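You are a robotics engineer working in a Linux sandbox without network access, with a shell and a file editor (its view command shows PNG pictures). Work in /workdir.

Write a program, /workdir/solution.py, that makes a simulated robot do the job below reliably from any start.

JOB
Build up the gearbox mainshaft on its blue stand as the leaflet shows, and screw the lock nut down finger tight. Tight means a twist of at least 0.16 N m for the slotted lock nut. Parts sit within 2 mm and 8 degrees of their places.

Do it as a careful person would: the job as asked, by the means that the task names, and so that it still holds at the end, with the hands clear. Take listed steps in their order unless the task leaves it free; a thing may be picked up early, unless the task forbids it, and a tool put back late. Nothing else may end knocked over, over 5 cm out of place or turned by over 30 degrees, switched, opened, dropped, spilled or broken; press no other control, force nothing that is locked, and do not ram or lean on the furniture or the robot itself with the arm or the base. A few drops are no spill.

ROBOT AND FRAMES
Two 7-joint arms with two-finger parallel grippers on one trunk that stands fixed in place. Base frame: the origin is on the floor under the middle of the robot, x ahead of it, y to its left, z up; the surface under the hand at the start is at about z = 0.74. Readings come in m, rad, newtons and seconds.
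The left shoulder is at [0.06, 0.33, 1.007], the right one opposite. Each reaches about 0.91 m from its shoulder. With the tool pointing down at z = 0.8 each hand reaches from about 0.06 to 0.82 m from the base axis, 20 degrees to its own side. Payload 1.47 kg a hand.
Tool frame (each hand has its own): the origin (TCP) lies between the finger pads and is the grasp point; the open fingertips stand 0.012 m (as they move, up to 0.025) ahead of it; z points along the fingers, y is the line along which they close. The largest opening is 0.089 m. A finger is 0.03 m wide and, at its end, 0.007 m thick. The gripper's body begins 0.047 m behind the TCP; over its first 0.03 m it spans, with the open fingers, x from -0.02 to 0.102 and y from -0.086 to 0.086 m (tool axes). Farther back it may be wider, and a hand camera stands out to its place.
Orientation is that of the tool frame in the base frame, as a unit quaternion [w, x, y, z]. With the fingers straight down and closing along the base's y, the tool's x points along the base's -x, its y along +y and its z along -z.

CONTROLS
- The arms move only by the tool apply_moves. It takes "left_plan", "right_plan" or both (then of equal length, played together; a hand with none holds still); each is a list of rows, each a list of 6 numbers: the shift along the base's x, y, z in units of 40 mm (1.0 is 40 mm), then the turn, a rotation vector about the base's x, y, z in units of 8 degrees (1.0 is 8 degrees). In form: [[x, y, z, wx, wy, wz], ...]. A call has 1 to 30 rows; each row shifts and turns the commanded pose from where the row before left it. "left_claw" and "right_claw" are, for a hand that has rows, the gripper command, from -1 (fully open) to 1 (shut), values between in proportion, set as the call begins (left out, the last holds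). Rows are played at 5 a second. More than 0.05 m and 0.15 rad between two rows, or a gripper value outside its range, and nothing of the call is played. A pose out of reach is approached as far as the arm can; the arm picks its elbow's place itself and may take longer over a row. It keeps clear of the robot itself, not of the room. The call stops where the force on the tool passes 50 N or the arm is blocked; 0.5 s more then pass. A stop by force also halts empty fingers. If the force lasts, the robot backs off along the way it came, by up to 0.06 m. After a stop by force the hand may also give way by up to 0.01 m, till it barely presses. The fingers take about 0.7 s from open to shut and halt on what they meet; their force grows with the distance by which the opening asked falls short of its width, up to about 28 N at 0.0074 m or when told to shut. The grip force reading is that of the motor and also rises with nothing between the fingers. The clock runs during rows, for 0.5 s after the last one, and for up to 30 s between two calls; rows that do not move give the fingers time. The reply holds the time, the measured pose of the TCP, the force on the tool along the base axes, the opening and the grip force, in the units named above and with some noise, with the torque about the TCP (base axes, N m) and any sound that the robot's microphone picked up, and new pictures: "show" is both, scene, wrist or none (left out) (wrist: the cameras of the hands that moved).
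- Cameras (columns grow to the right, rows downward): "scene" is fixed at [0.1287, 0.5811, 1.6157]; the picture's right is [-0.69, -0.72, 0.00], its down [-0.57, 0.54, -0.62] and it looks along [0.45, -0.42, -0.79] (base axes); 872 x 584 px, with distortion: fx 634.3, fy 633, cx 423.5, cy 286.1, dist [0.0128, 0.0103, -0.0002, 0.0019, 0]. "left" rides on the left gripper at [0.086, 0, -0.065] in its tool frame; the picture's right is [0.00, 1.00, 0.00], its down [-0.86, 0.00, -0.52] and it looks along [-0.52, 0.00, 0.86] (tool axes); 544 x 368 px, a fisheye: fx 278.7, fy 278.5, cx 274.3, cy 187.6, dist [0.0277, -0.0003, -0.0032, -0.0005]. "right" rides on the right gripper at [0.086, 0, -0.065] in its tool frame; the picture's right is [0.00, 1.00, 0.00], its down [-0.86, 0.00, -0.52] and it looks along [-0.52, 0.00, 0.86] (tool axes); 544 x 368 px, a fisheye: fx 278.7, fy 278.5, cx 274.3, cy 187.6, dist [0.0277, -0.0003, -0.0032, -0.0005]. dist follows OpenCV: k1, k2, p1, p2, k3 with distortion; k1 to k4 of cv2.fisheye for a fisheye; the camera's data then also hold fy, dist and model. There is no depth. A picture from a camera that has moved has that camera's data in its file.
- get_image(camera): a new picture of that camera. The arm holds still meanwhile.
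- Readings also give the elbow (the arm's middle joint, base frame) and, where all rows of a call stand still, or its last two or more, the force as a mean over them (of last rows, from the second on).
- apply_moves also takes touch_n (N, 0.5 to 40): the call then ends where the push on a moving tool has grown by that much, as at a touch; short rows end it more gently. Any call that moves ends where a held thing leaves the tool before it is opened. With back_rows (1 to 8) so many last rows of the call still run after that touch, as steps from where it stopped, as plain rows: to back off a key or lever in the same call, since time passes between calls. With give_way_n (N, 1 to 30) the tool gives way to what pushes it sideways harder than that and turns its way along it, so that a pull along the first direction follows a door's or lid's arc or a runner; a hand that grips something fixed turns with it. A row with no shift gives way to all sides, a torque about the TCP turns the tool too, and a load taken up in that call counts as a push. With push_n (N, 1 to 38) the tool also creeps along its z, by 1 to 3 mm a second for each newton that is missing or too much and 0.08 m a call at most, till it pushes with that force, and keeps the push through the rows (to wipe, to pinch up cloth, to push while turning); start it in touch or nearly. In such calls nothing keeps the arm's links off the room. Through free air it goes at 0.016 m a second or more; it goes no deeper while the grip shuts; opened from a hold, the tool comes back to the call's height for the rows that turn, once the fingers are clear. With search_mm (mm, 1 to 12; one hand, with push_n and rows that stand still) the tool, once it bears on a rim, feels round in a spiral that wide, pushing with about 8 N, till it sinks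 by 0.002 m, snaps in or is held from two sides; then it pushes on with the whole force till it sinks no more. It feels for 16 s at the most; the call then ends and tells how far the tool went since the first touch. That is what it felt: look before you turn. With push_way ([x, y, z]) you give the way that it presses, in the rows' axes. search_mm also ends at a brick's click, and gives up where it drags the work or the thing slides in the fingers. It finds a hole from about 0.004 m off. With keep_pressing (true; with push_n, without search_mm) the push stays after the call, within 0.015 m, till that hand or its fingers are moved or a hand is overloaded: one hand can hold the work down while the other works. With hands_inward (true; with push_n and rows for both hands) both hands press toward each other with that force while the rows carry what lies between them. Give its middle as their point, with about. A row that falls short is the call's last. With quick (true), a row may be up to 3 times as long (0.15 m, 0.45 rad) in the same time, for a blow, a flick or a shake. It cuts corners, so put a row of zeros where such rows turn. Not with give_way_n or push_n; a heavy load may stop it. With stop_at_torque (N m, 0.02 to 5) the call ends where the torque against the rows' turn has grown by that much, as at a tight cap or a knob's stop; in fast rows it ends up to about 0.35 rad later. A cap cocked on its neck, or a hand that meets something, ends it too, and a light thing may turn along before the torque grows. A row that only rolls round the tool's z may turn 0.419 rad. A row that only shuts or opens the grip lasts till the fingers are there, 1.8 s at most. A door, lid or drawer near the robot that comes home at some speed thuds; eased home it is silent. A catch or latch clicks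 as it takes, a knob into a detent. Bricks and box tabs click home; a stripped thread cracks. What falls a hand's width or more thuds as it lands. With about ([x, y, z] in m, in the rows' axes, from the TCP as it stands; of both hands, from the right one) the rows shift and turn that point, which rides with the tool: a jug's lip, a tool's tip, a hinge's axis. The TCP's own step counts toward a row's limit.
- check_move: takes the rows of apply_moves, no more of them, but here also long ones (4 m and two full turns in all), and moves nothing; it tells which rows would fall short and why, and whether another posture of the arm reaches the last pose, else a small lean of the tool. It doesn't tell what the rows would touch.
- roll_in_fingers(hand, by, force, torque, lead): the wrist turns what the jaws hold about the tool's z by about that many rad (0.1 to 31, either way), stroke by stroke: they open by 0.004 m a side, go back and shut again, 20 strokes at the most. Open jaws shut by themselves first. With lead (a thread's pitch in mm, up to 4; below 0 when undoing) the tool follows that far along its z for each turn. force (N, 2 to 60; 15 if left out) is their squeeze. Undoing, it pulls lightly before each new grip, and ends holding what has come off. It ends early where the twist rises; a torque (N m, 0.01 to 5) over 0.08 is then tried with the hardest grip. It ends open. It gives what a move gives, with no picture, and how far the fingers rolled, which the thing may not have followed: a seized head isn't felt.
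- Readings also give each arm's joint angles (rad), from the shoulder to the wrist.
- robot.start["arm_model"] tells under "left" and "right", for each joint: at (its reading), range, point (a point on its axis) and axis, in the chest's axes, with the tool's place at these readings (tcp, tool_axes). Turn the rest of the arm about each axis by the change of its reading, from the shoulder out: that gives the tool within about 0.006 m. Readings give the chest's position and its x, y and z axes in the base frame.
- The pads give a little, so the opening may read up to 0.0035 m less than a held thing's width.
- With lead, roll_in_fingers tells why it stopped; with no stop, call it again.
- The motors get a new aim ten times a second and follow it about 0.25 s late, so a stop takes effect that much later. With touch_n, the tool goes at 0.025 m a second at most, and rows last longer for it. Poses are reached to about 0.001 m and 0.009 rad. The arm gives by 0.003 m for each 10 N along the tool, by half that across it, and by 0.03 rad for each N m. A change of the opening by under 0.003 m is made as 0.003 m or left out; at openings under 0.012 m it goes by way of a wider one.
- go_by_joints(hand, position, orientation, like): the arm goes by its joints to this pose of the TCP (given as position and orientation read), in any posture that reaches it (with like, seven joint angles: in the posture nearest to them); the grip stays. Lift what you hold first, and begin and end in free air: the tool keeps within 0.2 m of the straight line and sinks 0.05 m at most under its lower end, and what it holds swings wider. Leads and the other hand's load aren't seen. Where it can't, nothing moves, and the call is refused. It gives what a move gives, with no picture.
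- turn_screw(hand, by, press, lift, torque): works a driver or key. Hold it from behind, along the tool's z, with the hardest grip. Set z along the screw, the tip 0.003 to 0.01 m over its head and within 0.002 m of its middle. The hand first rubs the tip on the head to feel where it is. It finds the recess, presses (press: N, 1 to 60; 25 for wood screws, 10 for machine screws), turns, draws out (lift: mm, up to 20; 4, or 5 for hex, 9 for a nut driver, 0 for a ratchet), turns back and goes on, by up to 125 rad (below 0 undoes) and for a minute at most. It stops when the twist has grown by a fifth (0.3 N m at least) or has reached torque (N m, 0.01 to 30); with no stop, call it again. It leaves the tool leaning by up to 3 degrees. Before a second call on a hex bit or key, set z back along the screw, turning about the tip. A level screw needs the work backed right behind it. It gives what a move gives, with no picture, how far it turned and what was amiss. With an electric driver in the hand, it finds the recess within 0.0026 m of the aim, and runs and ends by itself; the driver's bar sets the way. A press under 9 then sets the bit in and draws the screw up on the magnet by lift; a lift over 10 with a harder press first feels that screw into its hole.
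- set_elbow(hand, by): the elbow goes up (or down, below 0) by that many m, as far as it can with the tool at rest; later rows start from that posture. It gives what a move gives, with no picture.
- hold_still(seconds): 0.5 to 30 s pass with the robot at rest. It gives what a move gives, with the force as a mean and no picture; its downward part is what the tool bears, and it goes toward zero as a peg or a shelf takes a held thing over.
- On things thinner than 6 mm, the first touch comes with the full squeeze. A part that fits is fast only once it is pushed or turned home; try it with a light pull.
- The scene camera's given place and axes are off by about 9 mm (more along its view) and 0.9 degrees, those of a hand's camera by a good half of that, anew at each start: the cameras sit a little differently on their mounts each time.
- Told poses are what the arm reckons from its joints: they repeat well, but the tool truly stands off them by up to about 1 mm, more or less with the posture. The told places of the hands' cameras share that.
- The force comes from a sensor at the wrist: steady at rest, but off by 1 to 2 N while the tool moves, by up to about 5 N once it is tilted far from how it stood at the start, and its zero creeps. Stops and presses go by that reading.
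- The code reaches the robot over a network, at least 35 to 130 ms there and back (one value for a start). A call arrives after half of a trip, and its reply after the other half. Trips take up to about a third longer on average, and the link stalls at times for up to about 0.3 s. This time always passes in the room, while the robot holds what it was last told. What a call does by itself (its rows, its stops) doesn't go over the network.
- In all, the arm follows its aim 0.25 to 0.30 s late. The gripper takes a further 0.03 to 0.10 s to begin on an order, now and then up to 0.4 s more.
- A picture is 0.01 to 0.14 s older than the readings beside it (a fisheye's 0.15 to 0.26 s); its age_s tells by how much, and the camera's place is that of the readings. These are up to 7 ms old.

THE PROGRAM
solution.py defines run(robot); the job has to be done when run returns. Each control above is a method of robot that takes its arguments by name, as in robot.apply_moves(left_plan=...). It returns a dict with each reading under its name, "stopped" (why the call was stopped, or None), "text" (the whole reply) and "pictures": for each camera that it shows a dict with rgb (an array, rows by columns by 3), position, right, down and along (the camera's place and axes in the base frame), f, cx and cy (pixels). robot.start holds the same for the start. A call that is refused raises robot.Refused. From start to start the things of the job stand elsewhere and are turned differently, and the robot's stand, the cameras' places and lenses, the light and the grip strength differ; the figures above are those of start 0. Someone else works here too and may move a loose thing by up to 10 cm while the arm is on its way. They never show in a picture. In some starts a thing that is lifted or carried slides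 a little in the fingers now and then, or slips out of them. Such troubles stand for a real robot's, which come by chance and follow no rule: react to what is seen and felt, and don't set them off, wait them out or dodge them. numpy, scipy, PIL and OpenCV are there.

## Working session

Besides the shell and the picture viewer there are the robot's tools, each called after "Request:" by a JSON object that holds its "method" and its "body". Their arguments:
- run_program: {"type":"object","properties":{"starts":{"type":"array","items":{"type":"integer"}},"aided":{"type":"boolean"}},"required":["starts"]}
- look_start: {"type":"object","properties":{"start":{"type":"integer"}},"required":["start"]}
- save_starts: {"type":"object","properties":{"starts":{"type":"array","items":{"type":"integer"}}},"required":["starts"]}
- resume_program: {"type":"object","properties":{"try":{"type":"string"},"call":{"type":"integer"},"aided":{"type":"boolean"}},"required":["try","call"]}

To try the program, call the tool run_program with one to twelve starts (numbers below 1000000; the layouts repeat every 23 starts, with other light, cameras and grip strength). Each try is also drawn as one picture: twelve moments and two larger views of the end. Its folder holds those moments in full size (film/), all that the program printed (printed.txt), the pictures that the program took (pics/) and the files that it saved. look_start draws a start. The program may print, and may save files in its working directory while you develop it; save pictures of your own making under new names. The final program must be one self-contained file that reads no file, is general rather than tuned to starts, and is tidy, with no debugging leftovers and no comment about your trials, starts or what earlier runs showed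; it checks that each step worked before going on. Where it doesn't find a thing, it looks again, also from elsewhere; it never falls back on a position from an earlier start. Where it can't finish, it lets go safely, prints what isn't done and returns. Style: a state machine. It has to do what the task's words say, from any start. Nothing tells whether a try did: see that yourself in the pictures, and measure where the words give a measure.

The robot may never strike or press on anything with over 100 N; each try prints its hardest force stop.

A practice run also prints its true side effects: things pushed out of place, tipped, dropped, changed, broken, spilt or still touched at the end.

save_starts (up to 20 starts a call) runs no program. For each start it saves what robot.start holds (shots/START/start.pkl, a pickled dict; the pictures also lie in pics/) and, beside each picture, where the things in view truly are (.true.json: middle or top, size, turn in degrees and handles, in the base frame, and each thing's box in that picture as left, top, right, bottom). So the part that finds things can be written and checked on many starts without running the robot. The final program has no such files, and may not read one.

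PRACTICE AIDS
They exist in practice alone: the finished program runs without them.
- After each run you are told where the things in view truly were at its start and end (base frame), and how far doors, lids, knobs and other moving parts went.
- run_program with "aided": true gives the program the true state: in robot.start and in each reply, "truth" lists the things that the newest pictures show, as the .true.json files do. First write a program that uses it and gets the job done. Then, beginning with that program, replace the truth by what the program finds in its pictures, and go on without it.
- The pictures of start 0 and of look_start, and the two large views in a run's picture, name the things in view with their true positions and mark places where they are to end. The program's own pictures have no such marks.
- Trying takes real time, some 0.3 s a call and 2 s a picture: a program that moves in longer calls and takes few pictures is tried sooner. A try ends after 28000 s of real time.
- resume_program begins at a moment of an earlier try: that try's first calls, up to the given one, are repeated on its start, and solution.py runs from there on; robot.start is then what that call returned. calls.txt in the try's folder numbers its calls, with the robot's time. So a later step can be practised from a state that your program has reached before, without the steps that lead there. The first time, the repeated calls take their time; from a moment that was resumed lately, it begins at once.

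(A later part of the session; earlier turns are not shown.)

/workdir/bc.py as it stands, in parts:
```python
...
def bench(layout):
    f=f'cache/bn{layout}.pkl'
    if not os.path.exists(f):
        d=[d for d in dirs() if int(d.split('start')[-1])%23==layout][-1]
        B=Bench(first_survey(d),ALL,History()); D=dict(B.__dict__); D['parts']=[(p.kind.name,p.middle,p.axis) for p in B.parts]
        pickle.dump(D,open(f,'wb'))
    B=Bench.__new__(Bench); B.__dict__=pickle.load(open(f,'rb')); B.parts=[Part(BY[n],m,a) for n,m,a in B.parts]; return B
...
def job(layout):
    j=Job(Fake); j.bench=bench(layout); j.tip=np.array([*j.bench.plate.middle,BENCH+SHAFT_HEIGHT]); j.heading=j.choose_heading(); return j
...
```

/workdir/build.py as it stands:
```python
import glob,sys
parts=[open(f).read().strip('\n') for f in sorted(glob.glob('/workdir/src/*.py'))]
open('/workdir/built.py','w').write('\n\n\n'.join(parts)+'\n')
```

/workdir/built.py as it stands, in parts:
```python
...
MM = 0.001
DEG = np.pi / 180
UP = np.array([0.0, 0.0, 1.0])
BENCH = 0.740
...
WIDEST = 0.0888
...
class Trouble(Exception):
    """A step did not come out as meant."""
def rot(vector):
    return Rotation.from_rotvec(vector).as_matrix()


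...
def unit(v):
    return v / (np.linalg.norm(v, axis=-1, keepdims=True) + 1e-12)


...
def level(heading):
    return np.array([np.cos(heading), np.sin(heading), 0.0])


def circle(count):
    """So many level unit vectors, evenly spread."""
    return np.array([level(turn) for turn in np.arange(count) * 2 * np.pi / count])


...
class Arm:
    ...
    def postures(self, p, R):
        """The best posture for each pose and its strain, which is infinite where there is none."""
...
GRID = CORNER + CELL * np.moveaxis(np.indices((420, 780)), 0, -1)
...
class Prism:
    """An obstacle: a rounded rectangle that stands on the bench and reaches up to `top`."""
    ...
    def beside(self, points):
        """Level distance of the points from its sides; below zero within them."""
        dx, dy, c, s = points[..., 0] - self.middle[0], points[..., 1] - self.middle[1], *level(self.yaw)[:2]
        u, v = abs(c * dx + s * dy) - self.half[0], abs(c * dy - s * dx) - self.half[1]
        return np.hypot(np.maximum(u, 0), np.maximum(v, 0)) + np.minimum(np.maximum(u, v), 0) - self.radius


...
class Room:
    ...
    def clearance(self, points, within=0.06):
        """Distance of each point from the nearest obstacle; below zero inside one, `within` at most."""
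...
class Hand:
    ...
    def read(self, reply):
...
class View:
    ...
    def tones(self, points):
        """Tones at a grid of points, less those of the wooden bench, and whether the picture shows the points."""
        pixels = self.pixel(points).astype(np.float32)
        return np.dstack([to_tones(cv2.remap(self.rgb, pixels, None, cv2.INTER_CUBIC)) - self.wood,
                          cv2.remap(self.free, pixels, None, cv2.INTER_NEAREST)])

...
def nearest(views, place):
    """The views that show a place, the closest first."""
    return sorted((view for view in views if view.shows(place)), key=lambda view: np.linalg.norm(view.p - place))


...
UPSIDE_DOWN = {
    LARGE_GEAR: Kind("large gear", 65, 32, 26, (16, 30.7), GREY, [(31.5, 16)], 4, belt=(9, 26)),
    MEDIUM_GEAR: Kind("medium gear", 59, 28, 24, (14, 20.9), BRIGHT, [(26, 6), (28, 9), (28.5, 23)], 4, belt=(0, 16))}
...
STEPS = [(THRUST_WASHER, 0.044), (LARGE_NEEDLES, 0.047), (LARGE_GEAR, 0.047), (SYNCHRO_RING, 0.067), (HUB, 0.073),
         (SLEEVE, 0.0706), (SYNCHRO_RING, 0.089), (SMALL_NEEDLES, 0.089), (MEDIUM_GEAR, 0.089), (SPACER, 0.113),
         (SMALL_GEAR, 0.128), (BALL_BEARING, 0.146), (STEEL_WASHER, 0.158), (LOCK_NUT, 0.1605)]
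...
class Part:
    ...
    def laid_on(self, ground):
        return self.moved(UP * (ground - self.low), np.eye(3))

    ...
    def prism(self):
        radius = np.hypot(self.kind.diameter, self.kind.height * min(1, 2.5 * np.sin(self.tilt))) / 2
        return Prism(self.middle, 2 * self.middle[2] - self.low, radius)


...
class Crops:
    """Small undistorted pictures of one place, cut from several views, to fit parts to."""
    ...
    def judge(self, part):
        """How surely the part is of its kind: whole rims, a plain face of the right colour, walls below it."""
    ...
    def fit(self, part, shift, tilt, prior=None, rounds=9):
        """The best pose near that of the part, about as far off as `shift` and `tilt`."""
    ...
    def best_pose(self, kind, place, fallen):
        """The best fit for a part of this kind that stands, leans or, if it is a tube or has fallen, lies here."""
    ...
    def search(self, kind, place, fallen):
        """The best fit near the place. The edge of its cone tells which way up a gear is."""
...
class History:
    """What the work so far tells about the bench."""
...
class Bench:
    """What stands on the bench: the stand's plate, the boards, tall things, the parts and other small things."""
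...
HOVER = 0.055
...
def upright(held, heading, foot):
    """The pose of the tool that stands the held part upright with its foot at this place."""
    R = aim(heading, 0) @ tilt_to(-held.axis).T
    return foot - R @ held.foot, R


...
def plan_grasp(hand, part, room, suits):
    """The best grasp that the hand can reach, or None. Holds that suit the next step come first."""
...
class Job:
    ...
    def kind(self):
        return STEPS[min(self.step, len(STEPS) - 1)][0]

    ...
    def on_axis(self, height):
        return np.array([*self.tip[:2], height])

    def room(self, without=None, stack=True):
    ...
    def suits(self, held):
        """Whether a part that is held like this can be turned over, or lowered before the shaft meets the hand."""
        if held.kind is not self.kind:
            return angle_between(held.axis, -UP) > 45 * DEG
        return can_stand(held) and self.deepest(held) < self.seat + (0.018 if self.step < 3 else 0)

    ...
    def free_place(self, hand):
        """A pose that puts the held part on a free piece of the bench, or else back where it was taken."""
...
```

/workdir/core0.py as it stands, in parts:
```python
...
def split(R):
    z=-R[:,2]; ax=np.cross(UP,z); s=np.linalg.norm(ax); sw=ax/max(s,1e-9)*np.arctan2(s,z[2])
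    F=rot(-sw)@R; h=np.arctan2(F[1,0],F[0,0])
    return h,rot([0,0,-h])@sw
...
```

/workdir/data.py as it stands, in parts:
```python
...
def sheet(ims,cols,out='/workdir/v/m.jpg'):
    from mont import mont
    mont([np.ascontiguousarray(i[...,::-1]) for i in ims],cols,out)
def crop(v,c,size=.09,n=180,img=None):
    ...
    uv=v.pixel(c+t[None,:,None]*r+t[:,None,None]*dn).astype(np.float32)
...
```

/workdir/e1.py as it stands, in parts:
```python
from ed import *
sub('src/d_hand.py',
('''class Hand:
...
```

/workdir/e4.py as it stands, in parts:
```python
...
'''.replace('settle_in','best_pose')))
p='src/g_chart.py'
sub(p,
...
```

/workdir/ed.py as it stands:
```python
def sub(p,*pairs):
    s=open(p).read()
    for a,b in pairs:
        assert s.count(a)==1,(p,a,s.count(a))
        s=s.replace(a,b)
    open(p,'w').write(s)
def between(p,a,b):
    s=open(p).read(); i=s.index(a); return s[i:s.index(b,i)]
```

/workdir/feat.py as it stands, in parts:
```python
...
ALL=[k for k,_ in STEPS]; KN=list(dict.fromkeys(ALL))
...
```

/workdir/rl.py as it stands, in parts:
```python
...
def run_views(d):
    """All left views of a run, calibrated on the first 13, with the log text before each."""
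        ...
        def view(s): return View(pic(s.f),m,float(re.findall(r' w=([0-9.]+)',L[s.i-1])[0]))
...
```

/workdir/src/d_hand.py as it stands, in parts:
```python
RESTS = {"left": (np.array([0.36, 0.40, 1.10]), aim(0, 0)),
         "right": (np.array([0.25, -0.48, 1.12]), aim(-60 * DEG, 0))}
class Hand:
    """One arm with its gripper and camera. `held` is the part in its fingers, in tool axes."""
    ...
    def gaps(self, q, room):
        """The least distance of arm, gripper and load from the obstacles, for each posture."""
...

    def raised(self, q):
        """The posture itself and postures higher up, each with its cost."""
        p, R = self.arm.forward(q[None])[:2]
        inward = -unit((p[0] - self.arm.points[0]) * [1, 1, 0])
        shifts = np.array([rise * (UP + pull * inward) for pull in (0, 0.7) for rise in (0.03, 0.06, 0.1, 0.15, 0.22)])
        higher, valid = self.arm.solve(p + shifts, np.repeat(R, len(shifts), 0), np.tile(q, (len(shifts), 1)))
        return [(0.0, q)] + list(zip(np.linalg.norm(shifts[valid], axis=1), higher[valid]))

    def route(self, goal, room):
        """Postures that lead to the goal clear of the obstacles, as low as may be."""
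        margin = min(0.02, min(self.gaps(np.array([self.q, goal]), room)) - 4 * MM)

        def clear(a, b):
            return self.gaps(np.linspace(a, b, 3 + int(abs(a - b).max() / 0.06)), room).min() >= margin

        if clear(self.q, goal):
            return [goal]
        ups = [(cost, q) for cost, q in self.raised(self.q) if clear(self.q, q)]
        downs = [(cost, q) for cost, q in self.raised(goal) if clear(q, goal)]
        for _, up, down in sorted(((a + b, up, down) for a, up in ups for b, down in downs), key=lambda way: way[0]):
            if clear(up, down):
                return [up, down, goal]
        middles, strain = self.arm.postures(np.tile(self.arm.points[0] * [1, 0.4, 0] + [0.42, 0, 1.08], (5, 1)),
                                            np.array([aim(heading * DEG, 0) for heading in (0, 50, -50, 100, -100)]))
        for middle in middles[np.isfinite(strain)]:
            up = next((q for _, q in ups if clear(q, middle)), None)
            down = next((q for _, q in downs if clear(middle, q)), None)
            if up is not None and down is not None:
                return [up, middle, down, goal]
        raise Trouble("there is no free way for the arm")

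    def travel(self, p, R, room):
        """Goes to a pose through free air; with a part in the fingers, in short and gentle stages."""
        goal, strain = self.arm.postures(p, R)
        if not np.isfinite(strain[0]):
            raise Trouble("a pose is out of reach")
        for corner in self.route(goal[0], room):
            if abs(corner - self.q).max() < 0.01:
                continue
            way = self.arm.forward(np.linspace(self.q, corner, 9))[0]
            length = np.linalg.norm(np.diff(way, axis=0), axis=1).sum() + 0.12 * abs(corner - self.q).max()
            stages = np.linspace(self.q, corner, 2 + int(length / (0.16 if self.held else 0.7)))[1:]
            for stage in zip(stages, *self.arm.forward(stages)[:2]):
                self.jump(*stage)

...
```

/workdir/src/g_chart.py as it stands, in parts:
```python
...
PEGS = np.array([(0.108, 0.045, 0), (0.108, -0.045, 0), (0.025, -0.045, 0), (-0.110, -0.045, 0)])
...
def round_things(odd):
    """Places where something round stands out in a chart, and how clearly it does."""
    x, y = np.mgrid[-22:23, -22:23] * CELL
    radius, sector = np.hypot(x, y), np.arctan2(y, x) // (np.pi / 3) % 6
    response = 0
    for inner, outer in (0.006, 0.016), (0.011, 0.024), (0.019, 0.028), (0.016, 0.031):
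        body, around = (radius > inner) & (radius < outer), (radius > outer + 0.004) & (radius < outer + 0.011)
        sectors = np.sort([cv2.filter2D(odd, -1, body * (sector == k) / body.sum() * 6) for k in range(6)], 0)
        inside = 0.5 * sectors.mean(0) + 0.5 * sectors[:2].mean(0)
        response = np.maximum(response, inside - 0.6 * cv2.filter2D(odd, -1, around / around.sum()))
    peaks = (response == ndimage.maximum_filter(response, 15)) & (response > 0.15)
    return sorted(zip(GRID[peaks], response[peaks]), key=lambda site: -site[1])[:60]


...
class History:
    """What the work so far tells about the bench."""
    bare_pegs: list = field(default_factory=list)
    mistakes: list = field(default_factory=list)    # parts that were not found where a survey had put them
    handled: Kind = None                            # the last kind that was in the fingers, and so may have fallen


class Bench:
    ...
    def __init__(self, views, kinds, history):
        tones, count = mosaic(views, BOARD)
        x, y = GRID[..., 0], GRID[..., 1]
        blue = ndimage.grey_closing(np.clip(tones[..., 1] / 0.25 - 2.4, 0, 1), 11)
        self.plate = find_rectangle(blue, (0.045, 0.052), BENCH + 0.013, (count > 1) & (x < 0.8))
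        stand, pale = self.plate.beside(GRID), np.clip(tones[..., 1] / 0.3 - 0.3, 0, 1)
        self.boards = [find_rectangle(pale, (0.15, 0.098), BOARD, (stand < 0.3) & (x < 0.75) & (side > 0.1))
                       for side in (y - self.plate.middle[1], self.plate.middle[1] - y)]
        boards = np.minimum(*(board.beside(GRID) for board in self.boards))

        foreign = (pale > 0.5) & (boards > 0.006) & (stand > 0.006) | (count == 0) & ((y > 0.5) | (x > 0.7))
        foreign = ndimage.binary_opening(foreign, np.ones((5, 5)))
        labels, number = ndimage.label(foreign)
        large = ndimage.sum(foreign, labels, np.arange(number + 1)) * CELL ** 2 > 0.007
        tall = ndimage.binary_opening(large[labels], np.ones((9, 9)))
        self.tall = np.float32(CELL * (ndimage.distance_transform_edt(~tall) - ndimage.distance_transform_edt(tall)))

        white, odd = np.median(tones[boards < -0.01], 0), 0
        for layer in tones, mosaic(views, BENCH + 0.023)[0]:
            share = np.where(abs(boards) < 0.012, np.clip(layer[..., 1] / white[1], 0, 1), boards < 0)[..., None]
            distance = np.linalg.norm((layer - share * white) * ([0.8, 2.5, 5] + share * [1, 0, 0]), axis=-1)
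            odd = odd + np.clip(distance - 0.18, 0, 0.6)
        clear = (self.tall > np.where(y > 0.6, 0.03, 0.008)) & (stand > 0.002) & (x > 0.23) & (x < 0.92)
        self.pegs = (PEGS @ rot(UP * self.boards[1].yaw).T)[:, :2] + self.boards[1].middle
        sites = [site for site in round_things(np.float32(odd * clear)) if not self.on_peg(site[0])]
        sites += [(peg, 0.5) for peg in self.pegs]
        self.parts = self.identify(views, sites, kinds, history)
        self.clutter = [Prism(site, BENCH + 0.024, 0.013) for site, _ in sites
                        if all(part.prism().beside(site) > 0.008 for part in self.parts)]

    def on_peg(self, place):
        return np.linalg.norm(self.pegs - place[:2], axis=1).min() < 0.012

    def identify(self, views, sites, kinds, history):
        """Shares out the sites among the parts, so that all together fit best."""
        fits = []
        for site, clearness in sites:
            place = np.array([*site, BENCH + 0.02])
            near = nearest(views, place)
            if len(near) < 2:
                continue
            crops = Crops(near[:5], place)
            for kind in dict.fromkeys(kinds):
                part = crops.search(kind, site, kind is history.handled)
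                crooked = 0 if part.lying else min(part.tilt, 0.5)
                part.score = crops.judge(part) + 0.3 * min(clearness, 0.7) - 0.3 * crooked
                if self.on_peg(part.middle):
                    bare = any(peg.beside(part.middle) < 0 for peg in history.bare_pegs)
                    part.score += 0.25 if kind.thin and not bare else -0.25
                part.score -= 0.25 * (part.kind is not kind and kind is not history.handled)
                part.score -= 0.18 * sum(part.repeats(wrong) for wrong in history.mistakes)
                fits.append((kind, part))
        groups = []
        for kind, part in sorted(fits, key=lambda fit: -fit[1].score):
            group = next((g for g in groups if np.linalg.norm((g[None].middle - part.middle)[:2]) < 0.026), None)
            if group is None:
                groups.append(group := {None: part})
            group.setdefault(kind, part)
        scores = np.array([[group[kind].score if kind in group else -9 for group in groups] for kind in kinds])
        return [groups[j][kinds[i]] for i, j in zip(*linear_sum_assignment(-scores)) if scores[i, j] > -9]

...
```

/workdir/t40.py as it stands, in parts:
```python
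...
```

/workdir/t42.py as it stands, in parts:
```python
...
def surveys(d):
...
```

View /workdir/v/m.jpg

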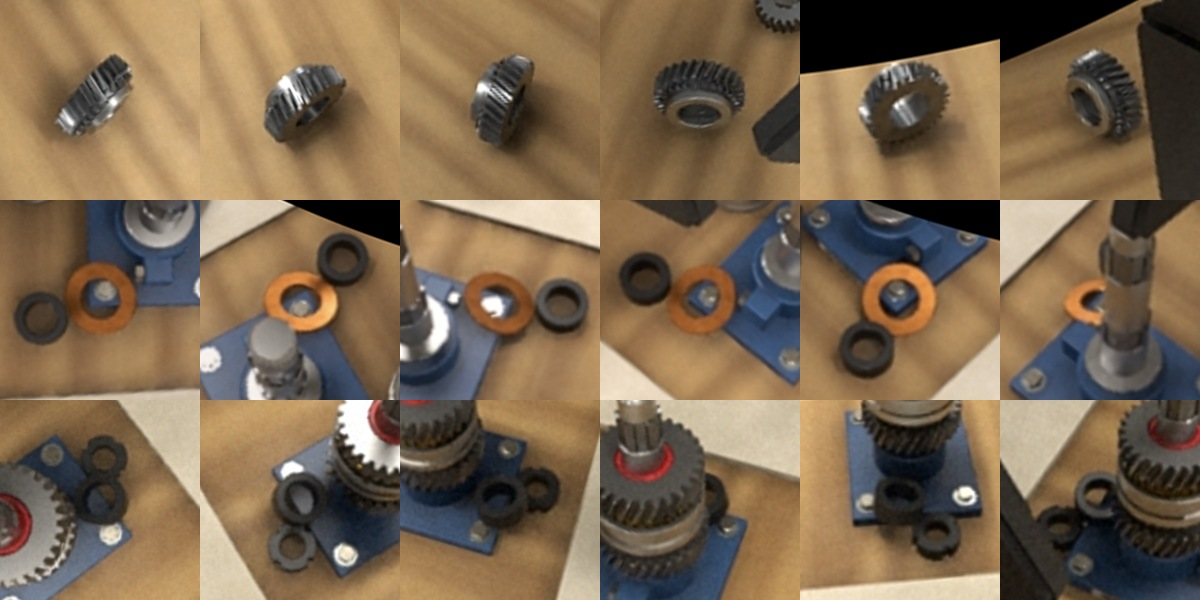

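```bash
cd /workdir; cat > e5.py <<'EOF'
from ed import *
sub('src/d_hand.py',('''    def route(self, goal, room):
        """Postures that lead to the goal clear of the obstacles, as low as may be."""
        margin = min(0.02, min(self.gaps(np.array([self.q, goal]), room)) - 4 * MM)
''','''    def route(self, start, goal, room, retry=True):
        """Postures that lead to the goal clear of the obstacles, as low as may be."""
        margin = min(0.02, min(self.gaps(np.array([start, goal]), room)) - 4 * MM)
'''),('''        if clear(self.q, goal):
            return [goal]
        ups = [(cost, q) for cost, q in self.raised(self.q) if clear(self.q, q)]
''','''        if clear(start, goal):
            return [goal]
        ups = [(cost, q) for cost, q in self.raised(start) if clear(start, q)]
'''),('''        raise Trouble("there is no free way for the arm")
''','''        if not retry:
            raise Trouble("there is no free way for the arm")
        up, down = (max(ways, key=lambda way: way[0])[1] for ways in (ups, downs))
        return [up, *self.route(up, down, room, retry=False), goal]
'''),('self.route(goal[0], room)','self.route(self.q, goal[0], room)'))
EOF
PYTHONPATH=. python3 e5.py; python3 build.py; python3 t40.py | tail -3
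cat > t43.py <<'EOF'
from t42 import *
for s in (118,):
  for step,V,tr,found in surveys(f'runs/032_start{s}')[1:]:
    if not tr or 'None' in tr: continue
    c=np.array(eval(tr.split('truly')[1])[0][0]); vs=[v.view() for v in V]; kind=STEPS[step][0]
    keep={}
    Bench.identify=lambda self,views,sites,kinds,h: keep.update(sites=sites) or []
    Bench(vs,[kind],History()); site=min(keep['sites'],key=lambda s:np.linalg.norm(s[0]-c[:2]))
    place=np.array([*site[0],BENCH+.02]); crops=Crops(nearest(vs,place)[:5],place)
    print(kind.name,tr,'site',site)
    for k in (kind,UPSIDE_DOWN[kind]):
        p=crops.best_pose(k,place,True); print('    ',p.middle-c,p.axis,round(p.score,2),round(crops.judge(p),2))
    if eval(tr.split('truly')[1])[0][1]>80:
      for k in (kind,UPSIDE_DOWN[kind]):
        p=max((crops.fit(Part(k,c,a),.002,.15,resting) for a in circle(16)[:8]),key=lambda p:p.score); print('  T ',p.middle-c,p.axis,round(p.score,2),round(crops.judge(p),2))
EOF
python3 t43.py
```

```text
down 0.27 [0.045 0.06  0.06  0.06  0.06  0.06  0.06  0.06 ]
[np.float64(-0.011), np.float64(-0.009), np.float64(0.002), np.float64(-0.011), np.float64(-0.012), np.float64(-0.014), np.float64(0.02), np.float64(0.06)]
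there is no free way for the arm
large gear    truly [([0.433, 0.139, 0.772], 90, 1.0)] site (array([0.428, 0.138]), np.float32(0.7790374))
     [-0.001 -0.001 -0.001] [-0.035  0.999 -0.006] 0.06 -0.41
     [ 0.003 -0.002  0.009] [-0.052  0.997  0.055] 0.15 -0.41
  T  [-0.001 -0.001 -0.001] [-0.029  1.    -0.   ] 0.07 -0.41
  T  [-0.001 -0.003  0.   ] [-0.045  0.994 -0.104] 0.13 -0.36
large gear    truly [([0.433, 0.139, 0.772], 90, 1.0)] site (array([0.428, 0.136]), np.float32(0.7977498))
     [-0.    -0.001  0.   ] [0.014 0.996 0.088] 0.04 -0.54
     [0. 0. 0.] [-0.026  0.999  0.031] 0.15 -0.33
  T  [-0.    -0.001  0.   ] [-0.021  1.     0.02 ] 0.05 -0.42
  T  [ 0. -0.  0.] [-0.03   0.999  0.028] 0.15 -0.33
large gear    truly [([0.433, 0.139, 0.772], 90, 1.0)] site (array([0.446, 0.136]), np.float32(0.79404366))
     [-0.    -0.001  0.001] [0.007 1.    0.018] 0.08 -0.42
     [ 0.004 -0.002  0.008] [-0.016  0.999  0.037] 0.15 -0.39
  T  [-0.001 -0.001 -0.   ] [-0.005  1.     0.001] 0.08 -0.4
  T  [ 0.004 -0.002  0.008] [-0.013  0.999  0.04 ] 0.15 -0.39
medium gear    truly [([0.438, 0.156, 0.769], 90, 16.0)] site (array([0.436, 0.158]), np.float32(0.8420149))
     [-0.001  0.001  0.001] [-0.259  0.965  0.041] 0.15 -0.42
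     [0.003 0.005 0.007] [-0.792  0.302 -0.531] 0.04 -0.44
  T  [-0.001  0.001  0.001] [-0.26   0.965  0.041] 0.15 -0.42
  T  [0.003 0.005 0.007] [-0.796  0.29  -0.532] 0.04 -0.43
medium gear    truly [([0.438, 0.156, 0.769], 90, 16.0)] site (array([0.436, 0.16 ]), np.float32(0.8049391))
     [-0.     0.002  0.   ] [-0.268  0.959  0.095] 0.13 -0.44
     [0.004 0.005 0.003] [-0.726  0.443 -0.526] 0.04 -0.46
  T  [-0.     0.002  0.   ] [-0.27   0.958  0.093] 0.14 -0.44
  T  [-0.     0.     0.001] [-0.241  0.97   0.033] 0.03 -0.46
medium gear    truly [([0.438, 0.156, 0.769], 90, 16.0)] site (array([0.436, 0.16 ]), np.float32(0.89501965))
     [-0.001 -0.001 -0.   ] [-0.271  0.961 -0.049] 0.14 -0.36
     [0.002 0.003 0.008] [-0.385  0.82  -0.423] 0.03 -0.4
  T  [-0.001 -0.001 -0.   ] [-0.273  0.96  -0.059] 0.15 -0.34
  T  [-0.     0.001  0.002] [-0.317  0.944 -0.093] 0.03 -0.56
medium gear    truly [([0.438, 0.156, 0.769], 90, 16.0)] site (array([0.436, 0.16 ]), np.float32(0.7916683))
     [-0.    -0.    -0.001] [-0.27   0.963 -0.014] 0.15 -0.35
     [0.001 0.003 0.007] [-0.374  0.876 -0.305] 0.03 -0.53
  T  [-0.     0.002  0.001] [-0.274  0.958  0.084] 0.15 -0.41
  T  [0.001 0.002 0.006] [-0.365  0.881 -0.3  ] 0.03 -0.54
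medium gear    truly [([0.438, 0.156, 0.769], 90, 16.0)] site (array([0.436, 0.16 ]), np.float32(0.83691144))
     [-0.001  0.001  0.   ] [-0.231  0.972  0.037] 0.15 -0.35
     [-0.001  0.     0.001] [-0.255  0.967 -0.001] 0.06 -0.42
  T  [-0.001  0.001  0.   ] [-0.231  0.972  0.038] 0.15 -0.35
  T  [-0.001  0.     0.001] [-0.262  0.965 -0.001] 0.06 -0.42
medium gear    truly [([0.438, 0.156, 0.769], 90, 16.0)] site (array([0.436, 0.158]), np.float32(0.8490928))
     [-0.     0.001  0.003] [-0.263  0.964 -0.034] 0.16 -0.3
     [0.001 0.    0.004] [-0.484  0.784 -0.39 ] 0.05 -0.43
  T  [-0.     0.001  0.003] [-0.261  0.965 -0.031] 0.16 -0.3
  T  [-0.001  0.     0.   ] [-0.311  0.948 -0.063] 0.05 -0.52
medium gear    truly [([0.438, 0.156, 0.769], 90, 16.0)] site (array([0.436, 0.16 ]), np.float32(0.8018904))
     [0.    0.002 0.005] [-0.29   0.956 -0.042] 0.13 -0.48
     [-0.  0.  0.] [-0.262  0.963  0.062] 0.02 -0.48
  T  [0.001 0.003 0.   ] [-0.279  0.952  0.125] 0.13 -0.47
  T  [-0.  0.  0.] [-0.262  0.963  0.067] 0.02 -0.48
medium gear    truly [([0.438, 0.156, 0.769], 90, 16.0)] site (array([0.438, 0.16 ]), np.float32(0.87538946))
     [-0.004  0.011 -0.001] [-0.408  0.812 -0.418] 0.15 -0.23
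     [0.002 0.002 0.008] [-0.349  0.838 -0.419] 0.04 -0.38
  T  [-0.001 -0.001 -0.   ] [-0.264  0.963 -0.059] 0.14 -0.35
  T  [-0.001  0.001  0.001] [-0.305  0.949 -0.073] 0.04 -0.54
medium gear    truly [([0.438, 0.156, 0.769], 90, 16.0)] site (array([0.434, 0.158]), np.float32(0.81240636))
     [-0.     0.002  0.001] [-0.273  0.96   0.063] 0.15 -0.41
     [0.003 0.005 0.007] [-0.787  0.394 -0.476] 0.03 -0.43
  T  [-0.     0.001  0.001] [-0.274  0.96   0.062] 0.15 -0.41
  T  [0.005 0.005 0.007] [-0.832  0.365 -0.418] 0.03 -0.45
```

```bash
cd /workdir; cat >> t40.py <<'EOF'
u=ups[2][1]; print(u)
for c,q in h.raised(u): print('up2',round(c,2),h.gaps(np.linspace(u,q,8),room).round(3))
EOF
python3 t40.py | tail -9; grep -h -B1 -A0 'slipped out' runs/02*/log.txt runs/03*/log.txt | grep -E '^!! (pick|thread|set_aside|turn_over|reseat)' | sort | uniq -c; for f in $(grep -l 'slipped out' runs/02*/log.txt runs/03*/log.txt); do echo $f; awk '/^!! (pick|thread|set_aside|reseat).*slipped/{print; f=1} f&&/truly|   measure/{print; f=0}' $f | cut -c1-150; done
```

```text
[np.float64(-0.011), np.float64(-0.009), np.float64(0.002), np.float64(-0.011), np.float64(-0.012), np.float64(-0.014), np.float64(0.02), np.float64(0.06)]
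there is no free way for the arm
[ 0.375  1.063 -0.     0.674  0.     1.405 -0.291]
up2 0.0 [0.032 0.032 0.032 0.032 0.032 0.032 0.032 0.032]
up2 0.04 [0.032 0.03  0.029 0.028 0.028 0.024 0.021 0.017]
up2 0.07 [ 0.032  0.029  0.029  0.024  0.018  0.011  0.004 -0.003]
up2 0.12 [0.032 0.03  0.024 0.015 0.005 0.005 0.018 0.03 ]
up2 0.18 [0.032 0.029 0.018 0.005 0.024 0.044 0.06  0.06 ]
up2 0.27 [0.032 0.026 0.01  0.038 0.06  0.06  0.06  0.06 ]
      1 !! pick: the ball bearing slipped out of the fingers
      1 !! pick: the black spacer slipped out of the fingers
      2 !! pick: the grooved sleeve slipped out of the fingers
      1 !! pick: the large gear slipped out of the fingers
      2 !! pick: the medium gear slipped out of the fingers
      1 !! pick: the splined hub slipped out of the fingers
      1 !! reseat: the slotted lock nut slipped out of the fingers
      1 !! thread: the ball bearing slipped out of the fingers
      1 !! thread: the black spacer slipped out of the fingers
      2 !! thread: the brass synchro ring slipped out of the fingers
      1 !! thread: the bronze thrust washer slipped out of the fingers
      1 !! thread: the medium gear slipped out of the fingers
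      2 !! thread: the slotted lock nut slipped out of the fingers
runs/021_start0/log.txt
!! pick: the ball bearing slipped out of the fingers
runs/021_start6/log.txt
runs/022_start2/log.txt
runs/023_start24/log.txt
!! pick: the medium gear slipped out of the fingers
   measure medium gear at [0.5875 0.2839 0.76  ] tilt 0.0 score 0.32 | err [-0.5  0.9  0. ] true tilt 0 yaw 53.0
runs/023_start25/log.txt
!! thread: the brass synchro ring slipped out of the fingers
   measure brass synchro ring at [0.7214 0.2318 0.743 ] tilt 0.0 score 0.48 | err [-0.6 -0.2  0. ] true tilt 0 yaw -22.0
runs/023_start26/log.txt
!! thread: the slotted lock nut slipped out of the fingers
runs/023_start28/log.txt
!! pick: the grooved sleeve slipped out of the fingers
   measure grooved sleeve at [0.7393 0.1528 0.7536] tilt 8.3 score 0.37 | err [-1.7  0.8 -1.4] true tilt 9 yaw 56.0
runs/024_start51/log.txt
!! pick: the grooved sleeve slipped out of the fingers
   measure grooved sleeve at [0.7426 0.1526 0.7554] tilt 8.4 score 0.34 | err [ 0.6 -0.4  0.4] true tilt 9 yaw 47.0
runs/024_start53/log.txt
!! thread: the bronze thrust washer slipped out of the fingers
   measure large needle bearing at [ 0.6297 -0.1524  0.7563] tilt 17.3 score 0.41 | err [-0.3  1.6 -0.7] true tilt 17 yaw 173.0
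runs/024_start67/log.txt
!! pick: the splined hub slipped out of the fingers
   measure splined hub at [0.5176 0.4009 0.7538] tilt 15.6 score 0.48 | err [ 0.6 -1.1 -0.2] true tilt 14 yaw 6.0
!! pick: the medium gear slipped out of the fingers
   measure medium gear at [0.5459 0.1139 0.752 ] tilt 0.0 score 0.51 | err [-0.1 -1.1  0. ] true tilt 0 yaw 123.0
!! thread: the medium gear slipped out of the fingers
   measure medium gear at [0.5218 0.1053 0.752 ] tilt 0.0 score 0.51 | err [ 0.8 -0.7  0. ] true tilt 0 yaw 125.0
runs/027_start115/log.txt
!! thread: the slotted lock nut slipped out of the fingers
   truly [([0.707, 0.258, 0.746], 0, 116.0)]
runs/028_start200/log.txt
!! thread: the brass synchro ring slipped out of the fingers
   truly [([0.64, 0.177, 0.81], 0, 141.0), ([0.729, 0.11, 0.743], 0, -151.0)]
runs/028_start202/log.txt
!! reseat: the slotted lock nut slipped out of the fingers
runs/028_start206/log.txt
!! thread: the ball bearing slipped out of the fingers
   truly [([0.459, 0.074, 0.746], 0, -162.0)]
runs/028_start210/log.txt
!! pick: the black spacer slipped out of the fingers
   truly [([0.706, -0.16, 0.747], 0, -108.0)]
runs/032_start119/log.txt
!! pick: the large gear slipped out of the fingers
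   truly [([0.566, 0.127, 0.758], 10, 150.0)]
!! thread: the black spacer slipped out of the fingers
   truly [([0.527, 0.0, 0.755], 0, 72.0)]
```

```bash
cd /workdir; cat > e5.py <<'EOF'
from ed import *
sub('src/d_hand.py',('''        shifts = np.array([rise * (UP + pull * inward) for pull in (0, 0.7) for rise in (0.03, 0.06, 0.1, 0.15, 0.22)])
''','''        ways = [UP, *(UP + 0.7 * rot(UP * turn) @ inward for turn in (0, -1, 1))]
        shifts = np.array([rise * way for way in ways for rise in (0.03, 0.06, 0.1, 0.15, 0.22)])
'''))
EOF
PYTHONPATH=. python3 e5.py; python3 build.py; python3 t40.py | grep -vE '^(down|up2)' | cut -c1-200
cat > t44.py <<'EOF'
"""Routes from hover poses of random flat drops to the set-down place and the shaft."""
from bc import *
rnd=np.random.default_rng(int(sys.argv[1])); n=bad=retry=0; worst=0
route=Hand.route
def counted(self,a,b,room,retry=True):
    global second
    second|=not retry; return route(self,a,b,room,retry)
Hand.route=counted
for L in STARTS[int(sys.argv[1])::2]:
    j=job(L); h=j.left
    for j.step in range(14):
        p=min((p for p in j.bench.parts if p.kind is j.kind),key=lambda p:np.linalg.norm(p.middle-j.tip)); j.bench.parts.remove(p)
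        for _ in range(2):
            c=j.on_axis(BENCH)+rnd.uniform(.07,.16)*level(rnd.uniform(0,6.28)); room=j.room()
            if room.clearance(c[None]+.001*UP)[0]<j.kind.diameter/2: continue
            part=Part(j.kind,c,UP).laid_on(BENCH); h.held=None; h.width=WIDEST; h.q=h.arm.postures(*RESTS['left'])[0][0]
            g=plan_grasp(h,part,room,j.suits)
            if not g: continue
            j.grasp=g; hov=h.arm.postures(g.p+HOVER*g.away,g.R)[0][0]; n+=1; second=False; t0=time.process_time()
            try:
                h.width=g.opening; j.bench.parts.append(part); h.route(h.q,hov,j.room()); j.bench.parts.remove(part)
                h.q,h.held,h.width=hov,g.held,g.held.gripped
                if j.suits(g.held): P,R=upright(g.held,j.heading,j.tip+.035*UP)
                else: P,R=j.free_place(h); P=P+.045*UP
                t0=time.process_time(); h.route(h.q,h.arm.postures(P,R)[0][0],room)
            except Trouble as t:
                bad+=1; print(L,j.step,c-j.tip,t,h.held is not None)
                if part in j.bench.parts: j.bench.parts.remove(part)
            retry+=second; worst=max(worst,time.process_time()-t0)
print(n,'bad',bad,'retry',retry,'worst',worst)
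EOF
python3 t44.py 0 > o1.txt & python3 t44.py 1 > o2.txt; wait; cat o1.txt o2.txt
```

```text
strain [0.] [[ 0.375  1.077 -0.     0.82  -0.     1.245 -0.291]]
strain [0.254] [[ 0.65   1.179 -0.709  0.788  0.666  1.341  2.633]]
[0.44  0.077 0.763] [-0.5   -0.866  0.   ]
[ 0.587  0.212  0.     2.286  0.     0.644 -1.507] [0.017 0.045]
up 0.0 [0.017 0.017 0.017 0.017 0.017 0.017 0.017 0.017]
up 0.03 [0.017 0.017 0.017 0.017 0.017 0.017 0.017 0.017]
up 0.06 [0.017 0.017 0.017 0.018 0.018 0.02  0.026 0.032]
up 0.04 [0.017 0.015 0.014 0.012 0.01  0.007 0.006 0.002]
up 0.07 [ 0.017  0.014  0.011  0.008  0.002  0.006 -0.001 -0.003]
up 0.12 [ 0.017  0.013  0.009  0.009  0.001 -0.006 -0.011 -0.014]
up 0.18 [ 0.017  0.011  0.012  0.005 -0.01  -0.014  0.003  0.02 ]
up 0.27 [ 0.017  0.011  0.011 -0.008  0.012  0.041  0.06   0.06 ]
up 0.04 [0.017 0.018 0.018 0.016 0.015 0.014 0.014 0.014]
up 0.07 [0.017 0.018 0.016 0.016 0.015 0.013 0.014 0.013]
up 0.12 [0.017 0.017 0.018 0.016 0.016 0.015 0.021 0.032]
up 0.18 [0.017 0.017 0.018 0.019 0.026 0.042 0.051 0.059]
up 0.27 [0.017 0.021 0.024 0.038 0.051 0.048 0.056 0.06 ]
up 0.04 [ 0.017  0.014  0.011  0.008  0.005  0.002 -0.    -0.002]
up 0.07 [0.017 0.011 0.006 0.    0.003 0.009 0.014 0.015]
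up 0.12 [ 0.017  0.008 -0.     0.011  0.019  0.015  0.014  0.012]
up 0.18 [0.017 0.005 0.013 0.021 0.019 0.018 0.017 0.027]
up 0.27 [0.017 0.002 0.025 0.026 0.027 0.043 0.06  0.06 ]
[np.float64(-0.003), np.float64(0.012), np.float64(0.019), np.float64(-0.002), np.float64(-0.014), np.float64(-0.014), np.float64(0.02), np.float64(0.06), np.float64(0.0), np.float64(-0.012), np.float
[array([ 0.375,  1.063, -0.   ,  0.674,  0.   ,  1.405, -0.291]), array([ 0.805, -0.188,  0.   ,  2.27 ,  0.   ,  1.06 , -1.29 ]), array([ 0.587,  0.212,  0.   ,  2.286,  0.   ,  0.644, -1.507])]
[ 0.375  1.063 -0.     0.674  0.     1.405 -0.291]
132 bad 0 retry 0 worst 2.079868443999999
133 bad 0 retry 0 worst 2.3405598399999974
```

```bash
cd /workdir; cat > e5.py <<'EOF'
from ed import *
sub('src/d_hand.py',('def route(self, start, goal, room, retry=True):','def route(self, goal, room):'),
('np.array([start, goal])','np.array([self.q, goal])'),('if clear(start, goal):','if clear(self.q, goal):'),
('self.raised(start) if clear(start, q)','self.raised(self.q) if clear(self.q, q)'),
('''        if not retry:
            raise Trouble("there is no free way for the arm")
        up, down = (max(ways, key=lambda way: way[0])[1] for ways in (ups, downs))
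        return [up, *self.route(up, down, room, retry=False), goal]
''','''        raise Trouble("there is no free way for the arm")
'''),('self.route(self.q, goal[0], room)','self.route(goal[0], room)'))
EOF
PYTHONPATH=. python3 e5.py; python3 build.py
cat > t45.py <<'EOF'
"""Close looks after each survey of a run: fit, match and judge."""
from t42 import *
def looks(d):
    V,L=run_views(d); out=[]
    for a,l in enumerate(L):
        if not l.startswith('== locate'): continue
        b=next(i for i in range(a+1,len(L)) if L[i].startswith('=='))
        step=int(l.split()[3]); kind=STEPS[step][0]
        f=[x for x in L[:a] if x.startswith('   found '+kind.name)]; t=[x for x in L[:a] if 'truly' in x]
        out.append((kind,[v for v in V if a<v.i<b],f[-1],t[-1],[x for x in L[a:b] if x.startswith(('!! meas','   measure'))],int(l.split('attempts')[1].split()[0])))
    return out
if __name__=='__main__':
  ims=[]
  for kind,V,f,t,res,att in looks('runs/032_start118'):
    if not att or not V: continue
    c=vec(f.split('[')[1].split(']')[0]); vs=[v.view() for v in V]; crops=Crops(vs,c); p=crops.search(kind,c,True)
    print(f,t,'|',p.middle,round(p.tilt/DEG),round(p.score,2),round(crops.judge(p),2),abs(unit(crops.eyes-p.middle)@p.axis),res[0][:30])
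    ims+=[crop(v,c,.11,150)[0] for v in (vs*2)[:2]]
  sheet(ims,8)
EOF
python3 t45.py
```

```text
   found large gear [0.4322 0.138  0.7712] 90 -0.2     truly [([0.433, 0.139, 0.772], 90, 1.0)] | [0.433 0.138 0.772] 86 0.09 -0.55 [0.363 0.505] !! measure: it is not where it
   found large gear [0.9197 0.4134 0.7792] 101 -0.38 INV    truly [([0.433, 0.139, 0.772], 90, 1.0)] | [0.925 0.425 0.783] 113 -0.04 -1.0 [0.031] !! measure: it is not where it
   found large gear [0.4329 0.138  0.7731] 89 -0.39     truly [([0.433, 0.139, 0.772], 90, 1.0)] | [0.433 0.138 0.772] 85 0.1 -0.53 [0.35  0.513]    measure large gear at [0.43
   found medium gear [ 0.749  -0.3902  0.7707] 84 -0.22 INV    truly [([0.438, 0.156, 0.769], 90, 16.0)] | [ 0.752 -0.385  0.771] 77 0.29 0.01 [0.083]    measure medium gear at [ 0.
   found medium gear [ 0.5486 -0.4797  0.7647] 28 -0.26 INV    truly [([0.438, 0.156, 0.769], 90, 16.0)] | [ 0.553 -0.488  0.776] 120 0.15 -0.33 [0.059] !! measure: it is not where it
   found medium gear [0.4399 0.1589 0.7774] 115 -0.19 INV    truly [([0.438, 0.156, 0.769], 90, 16.0)] | [0.438 0.155 0.775] 94 0.1 -0.32 [0.53  0.063] !! measure: it is not where it
   found medium gear [ 0.5595 -0.4644  0.769 ] 31 -0.34     truly [([0.438, 0.156, 0.769], 90, 16.0)] | [ 0.556 -0.465  0.776] 118 0.07 -0.52 [0.067] !! measure: it is not where it
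   found medium gear [ 0.7486 -0.383   0.7708] 70 -0.09 INV    truly [([0.438, 0.156, 0.769], 90, 16.0)] | [ 0.743 -0.375  0.78 ] 68 0.22 -0.09 [0.081]    measure medium gear at [ 0.
   found medium gear [ 0.5706 -0.4827  0.7676] 149 -0.37 INV    truly [([0.438, 0.156, 0.769], 90, 16.0)] | [ 0.574 -0.49   0.777] 116 0.17 -0.34 [0.] !! measure: it is not where it
   found medium gear [0.4397 0.1583 0.7769] 115 -0.35 INV    truly [([0.438, 0.156, 0.769], 90, 16.0)] | [0.438 0.157 0.768] 89 0.11 -0.3 [0.433 0.171] !! measure: it is not where it
   found medium gear [ 0.7464 -0.3781  0.7776] 79 -0.1 INV    truly [([0.438, 0.156, 0.769], 90, 16.0)] | [ 0.746 -0.377  0.775] 68 0.22 -0.09 [0.084] !! measure: it is not where it
```

View /workdir/v/m.jpg

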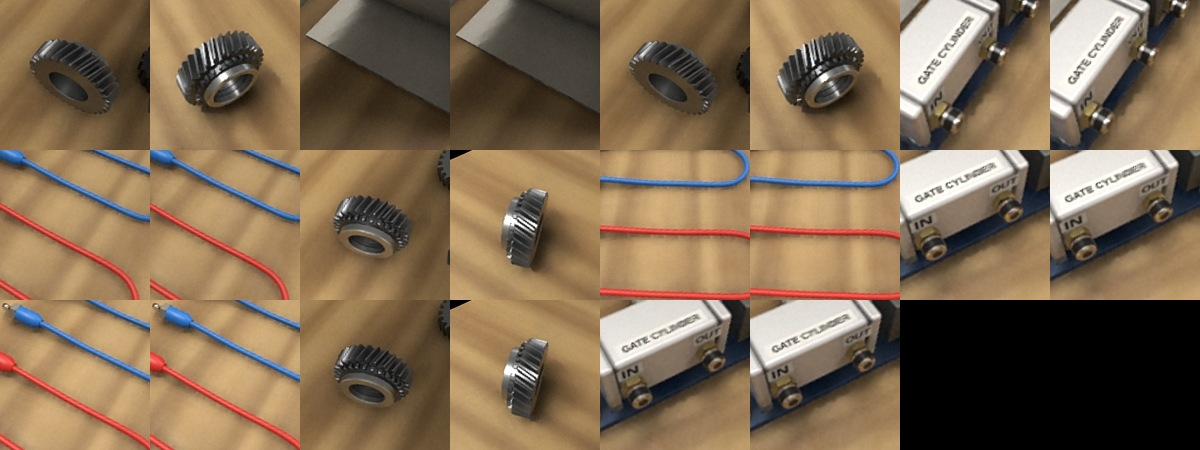

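```bash
cd /workdir; cp -r src src_bak1; cat > e5.py <<'EOF'
from ed import *
sub('src/g_chart.py',('''    handled: Kind = None                            # the last kind that was in the fingers, and so may have fallen
''','''    handled: Kind = None                            # the last kind that was in the fingers, and so may have fallen
    backdrop: np.ndarray = None                     # the tones of the first survey, infinite where parts were
'''),
(between('src/g_chart.py','        clear = (self.tall >','    def on_peg'),'''        odd = np.float32(odd * ((self.tall > np.where(y > 0.6, 0.03, 0.008)) & (x > 0.23) & (x < 0.92)))
        self.pegs = (PEGS @ rot(UP * self.boards[1].yaw).T)[:, :2] + self.boards[1].middle
        things = [thing for thing in round_things(odd * (stand > 0.002)) if not self.on_peg(thing[0])]
        things += [(peg, 0.5) for peg in self.pegs]
        sites = [(site, kinds, 0.3 * clearness) for site, clearness in things]
        if history.handled in kinds:
            change = np.linalg.norm((tones - history.backdrop) * np.float32([1.6, 5, 10]), axis=-1) - 0.5
            new = np.clip(change, 0, odd) * (np.linalg.norm(GRID - self.plate.middle, axis=-1) > 0.035)
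            sites += [(site, [history.handled], 0.2 + 0.45 * clearness) for site, clearness in round_things(new)]
        self.parts = self.identify(views, sites, kinds, history)
        self.clutter = [Prism(site, BENCH + 0.024, 0.013) for site, _ in things
                        if all(part.prism().beside(site) > 0.008 for part in self.parts)]
        if history.handled is None:
            history.backdrop = tones
            for part in self.parts:
                tones[part.prism().beside(GRID) < 0.004] = np.inf

'''),
('''        """Shares out the sites among the parts, so that all together fit best."""
        fits = []
        for site, clearness in sites:
''','''        """Shares out the sites, each with its likely kinds and a bonus, so that all parts together fit best."""
        fits = []
        for site, likely, bonus in sites:
'''),
('for kind in dict.fromkeys(kinds):','for kind in dict.fromkeys(likely):'),
('crops.judge(part) + 0.3 * min(clearness, 0.7) - 0.3 * crooked','crops.judge(part) + bonus - 0.3 * crooked'),
('''    return sorted(zip(GRID[peaks], response[peaks]), key=lambda site: -site[1])[:60]''',
'''    return sorted(zip(GRID[peaks], np.minimum(response[peaks], 0.7)), key=lambda site: -site[1])[:60]'''))
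EOF
PYTHONPATH=. python3 e5.py; python3 build.py
cat > t46.py <<'EOF'
"""Later surveys with truth: is the handled part found?"""
from t42 import *
D=[d for d in sorted(glob.glob('runs/02[6-9]_start*')+glob.glob('runs/03*_start*')) if os.path.exists(d+'/log.txt') and open(d+'/log.txt').read().count('truly [')>1]
for d in D[int(sys.argv[1])::2]:
    S=surveys(d); H=History(); B=Bench([v.view() for v in S[0][1]],ALL,H); last=[]
    for step,V,tr,found in S[1:]:
        if not tr or 'None' in tr or last.count(tr)>1: continue
        last.append(tr); T=eval(tr.split('truly')[1]); H.handled=kind=STEPS[step][0]
        if not T: continue
        B=Bench([v.view() for v in V],ALL[step:],H); P=[p for p in B.parts if p.kind.name==kind.name]
        e=[min(np.linalg.norm(p.middle-t[0]) for t in T) for p in P]
        print(d[5:],kind.name,T,'r=%.3f'%min(np.linalg.norm(np.array(t[0][:2])-B.plate.middle) for t in T if t[0][2]<.79 or len(T)==1),[(round(x*1e3),round(p.tilt/DEG),round(float(p.score),2),p.kind is not kind) for x,p in zip(e,P)],'BAD'*int(max(e)>.008),flush=True)
EOF
python3 t46.py 0 > o1.txt 2>&1 & python3 t46.py 1 > o2.txt 2>&1; wait; cat o1.txt o2.txt | cut -c1-200
```

```text
Still running in the background as job /tmp/bash_jobs.1000/0b2d59fe68d5 (pid 10261).
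```

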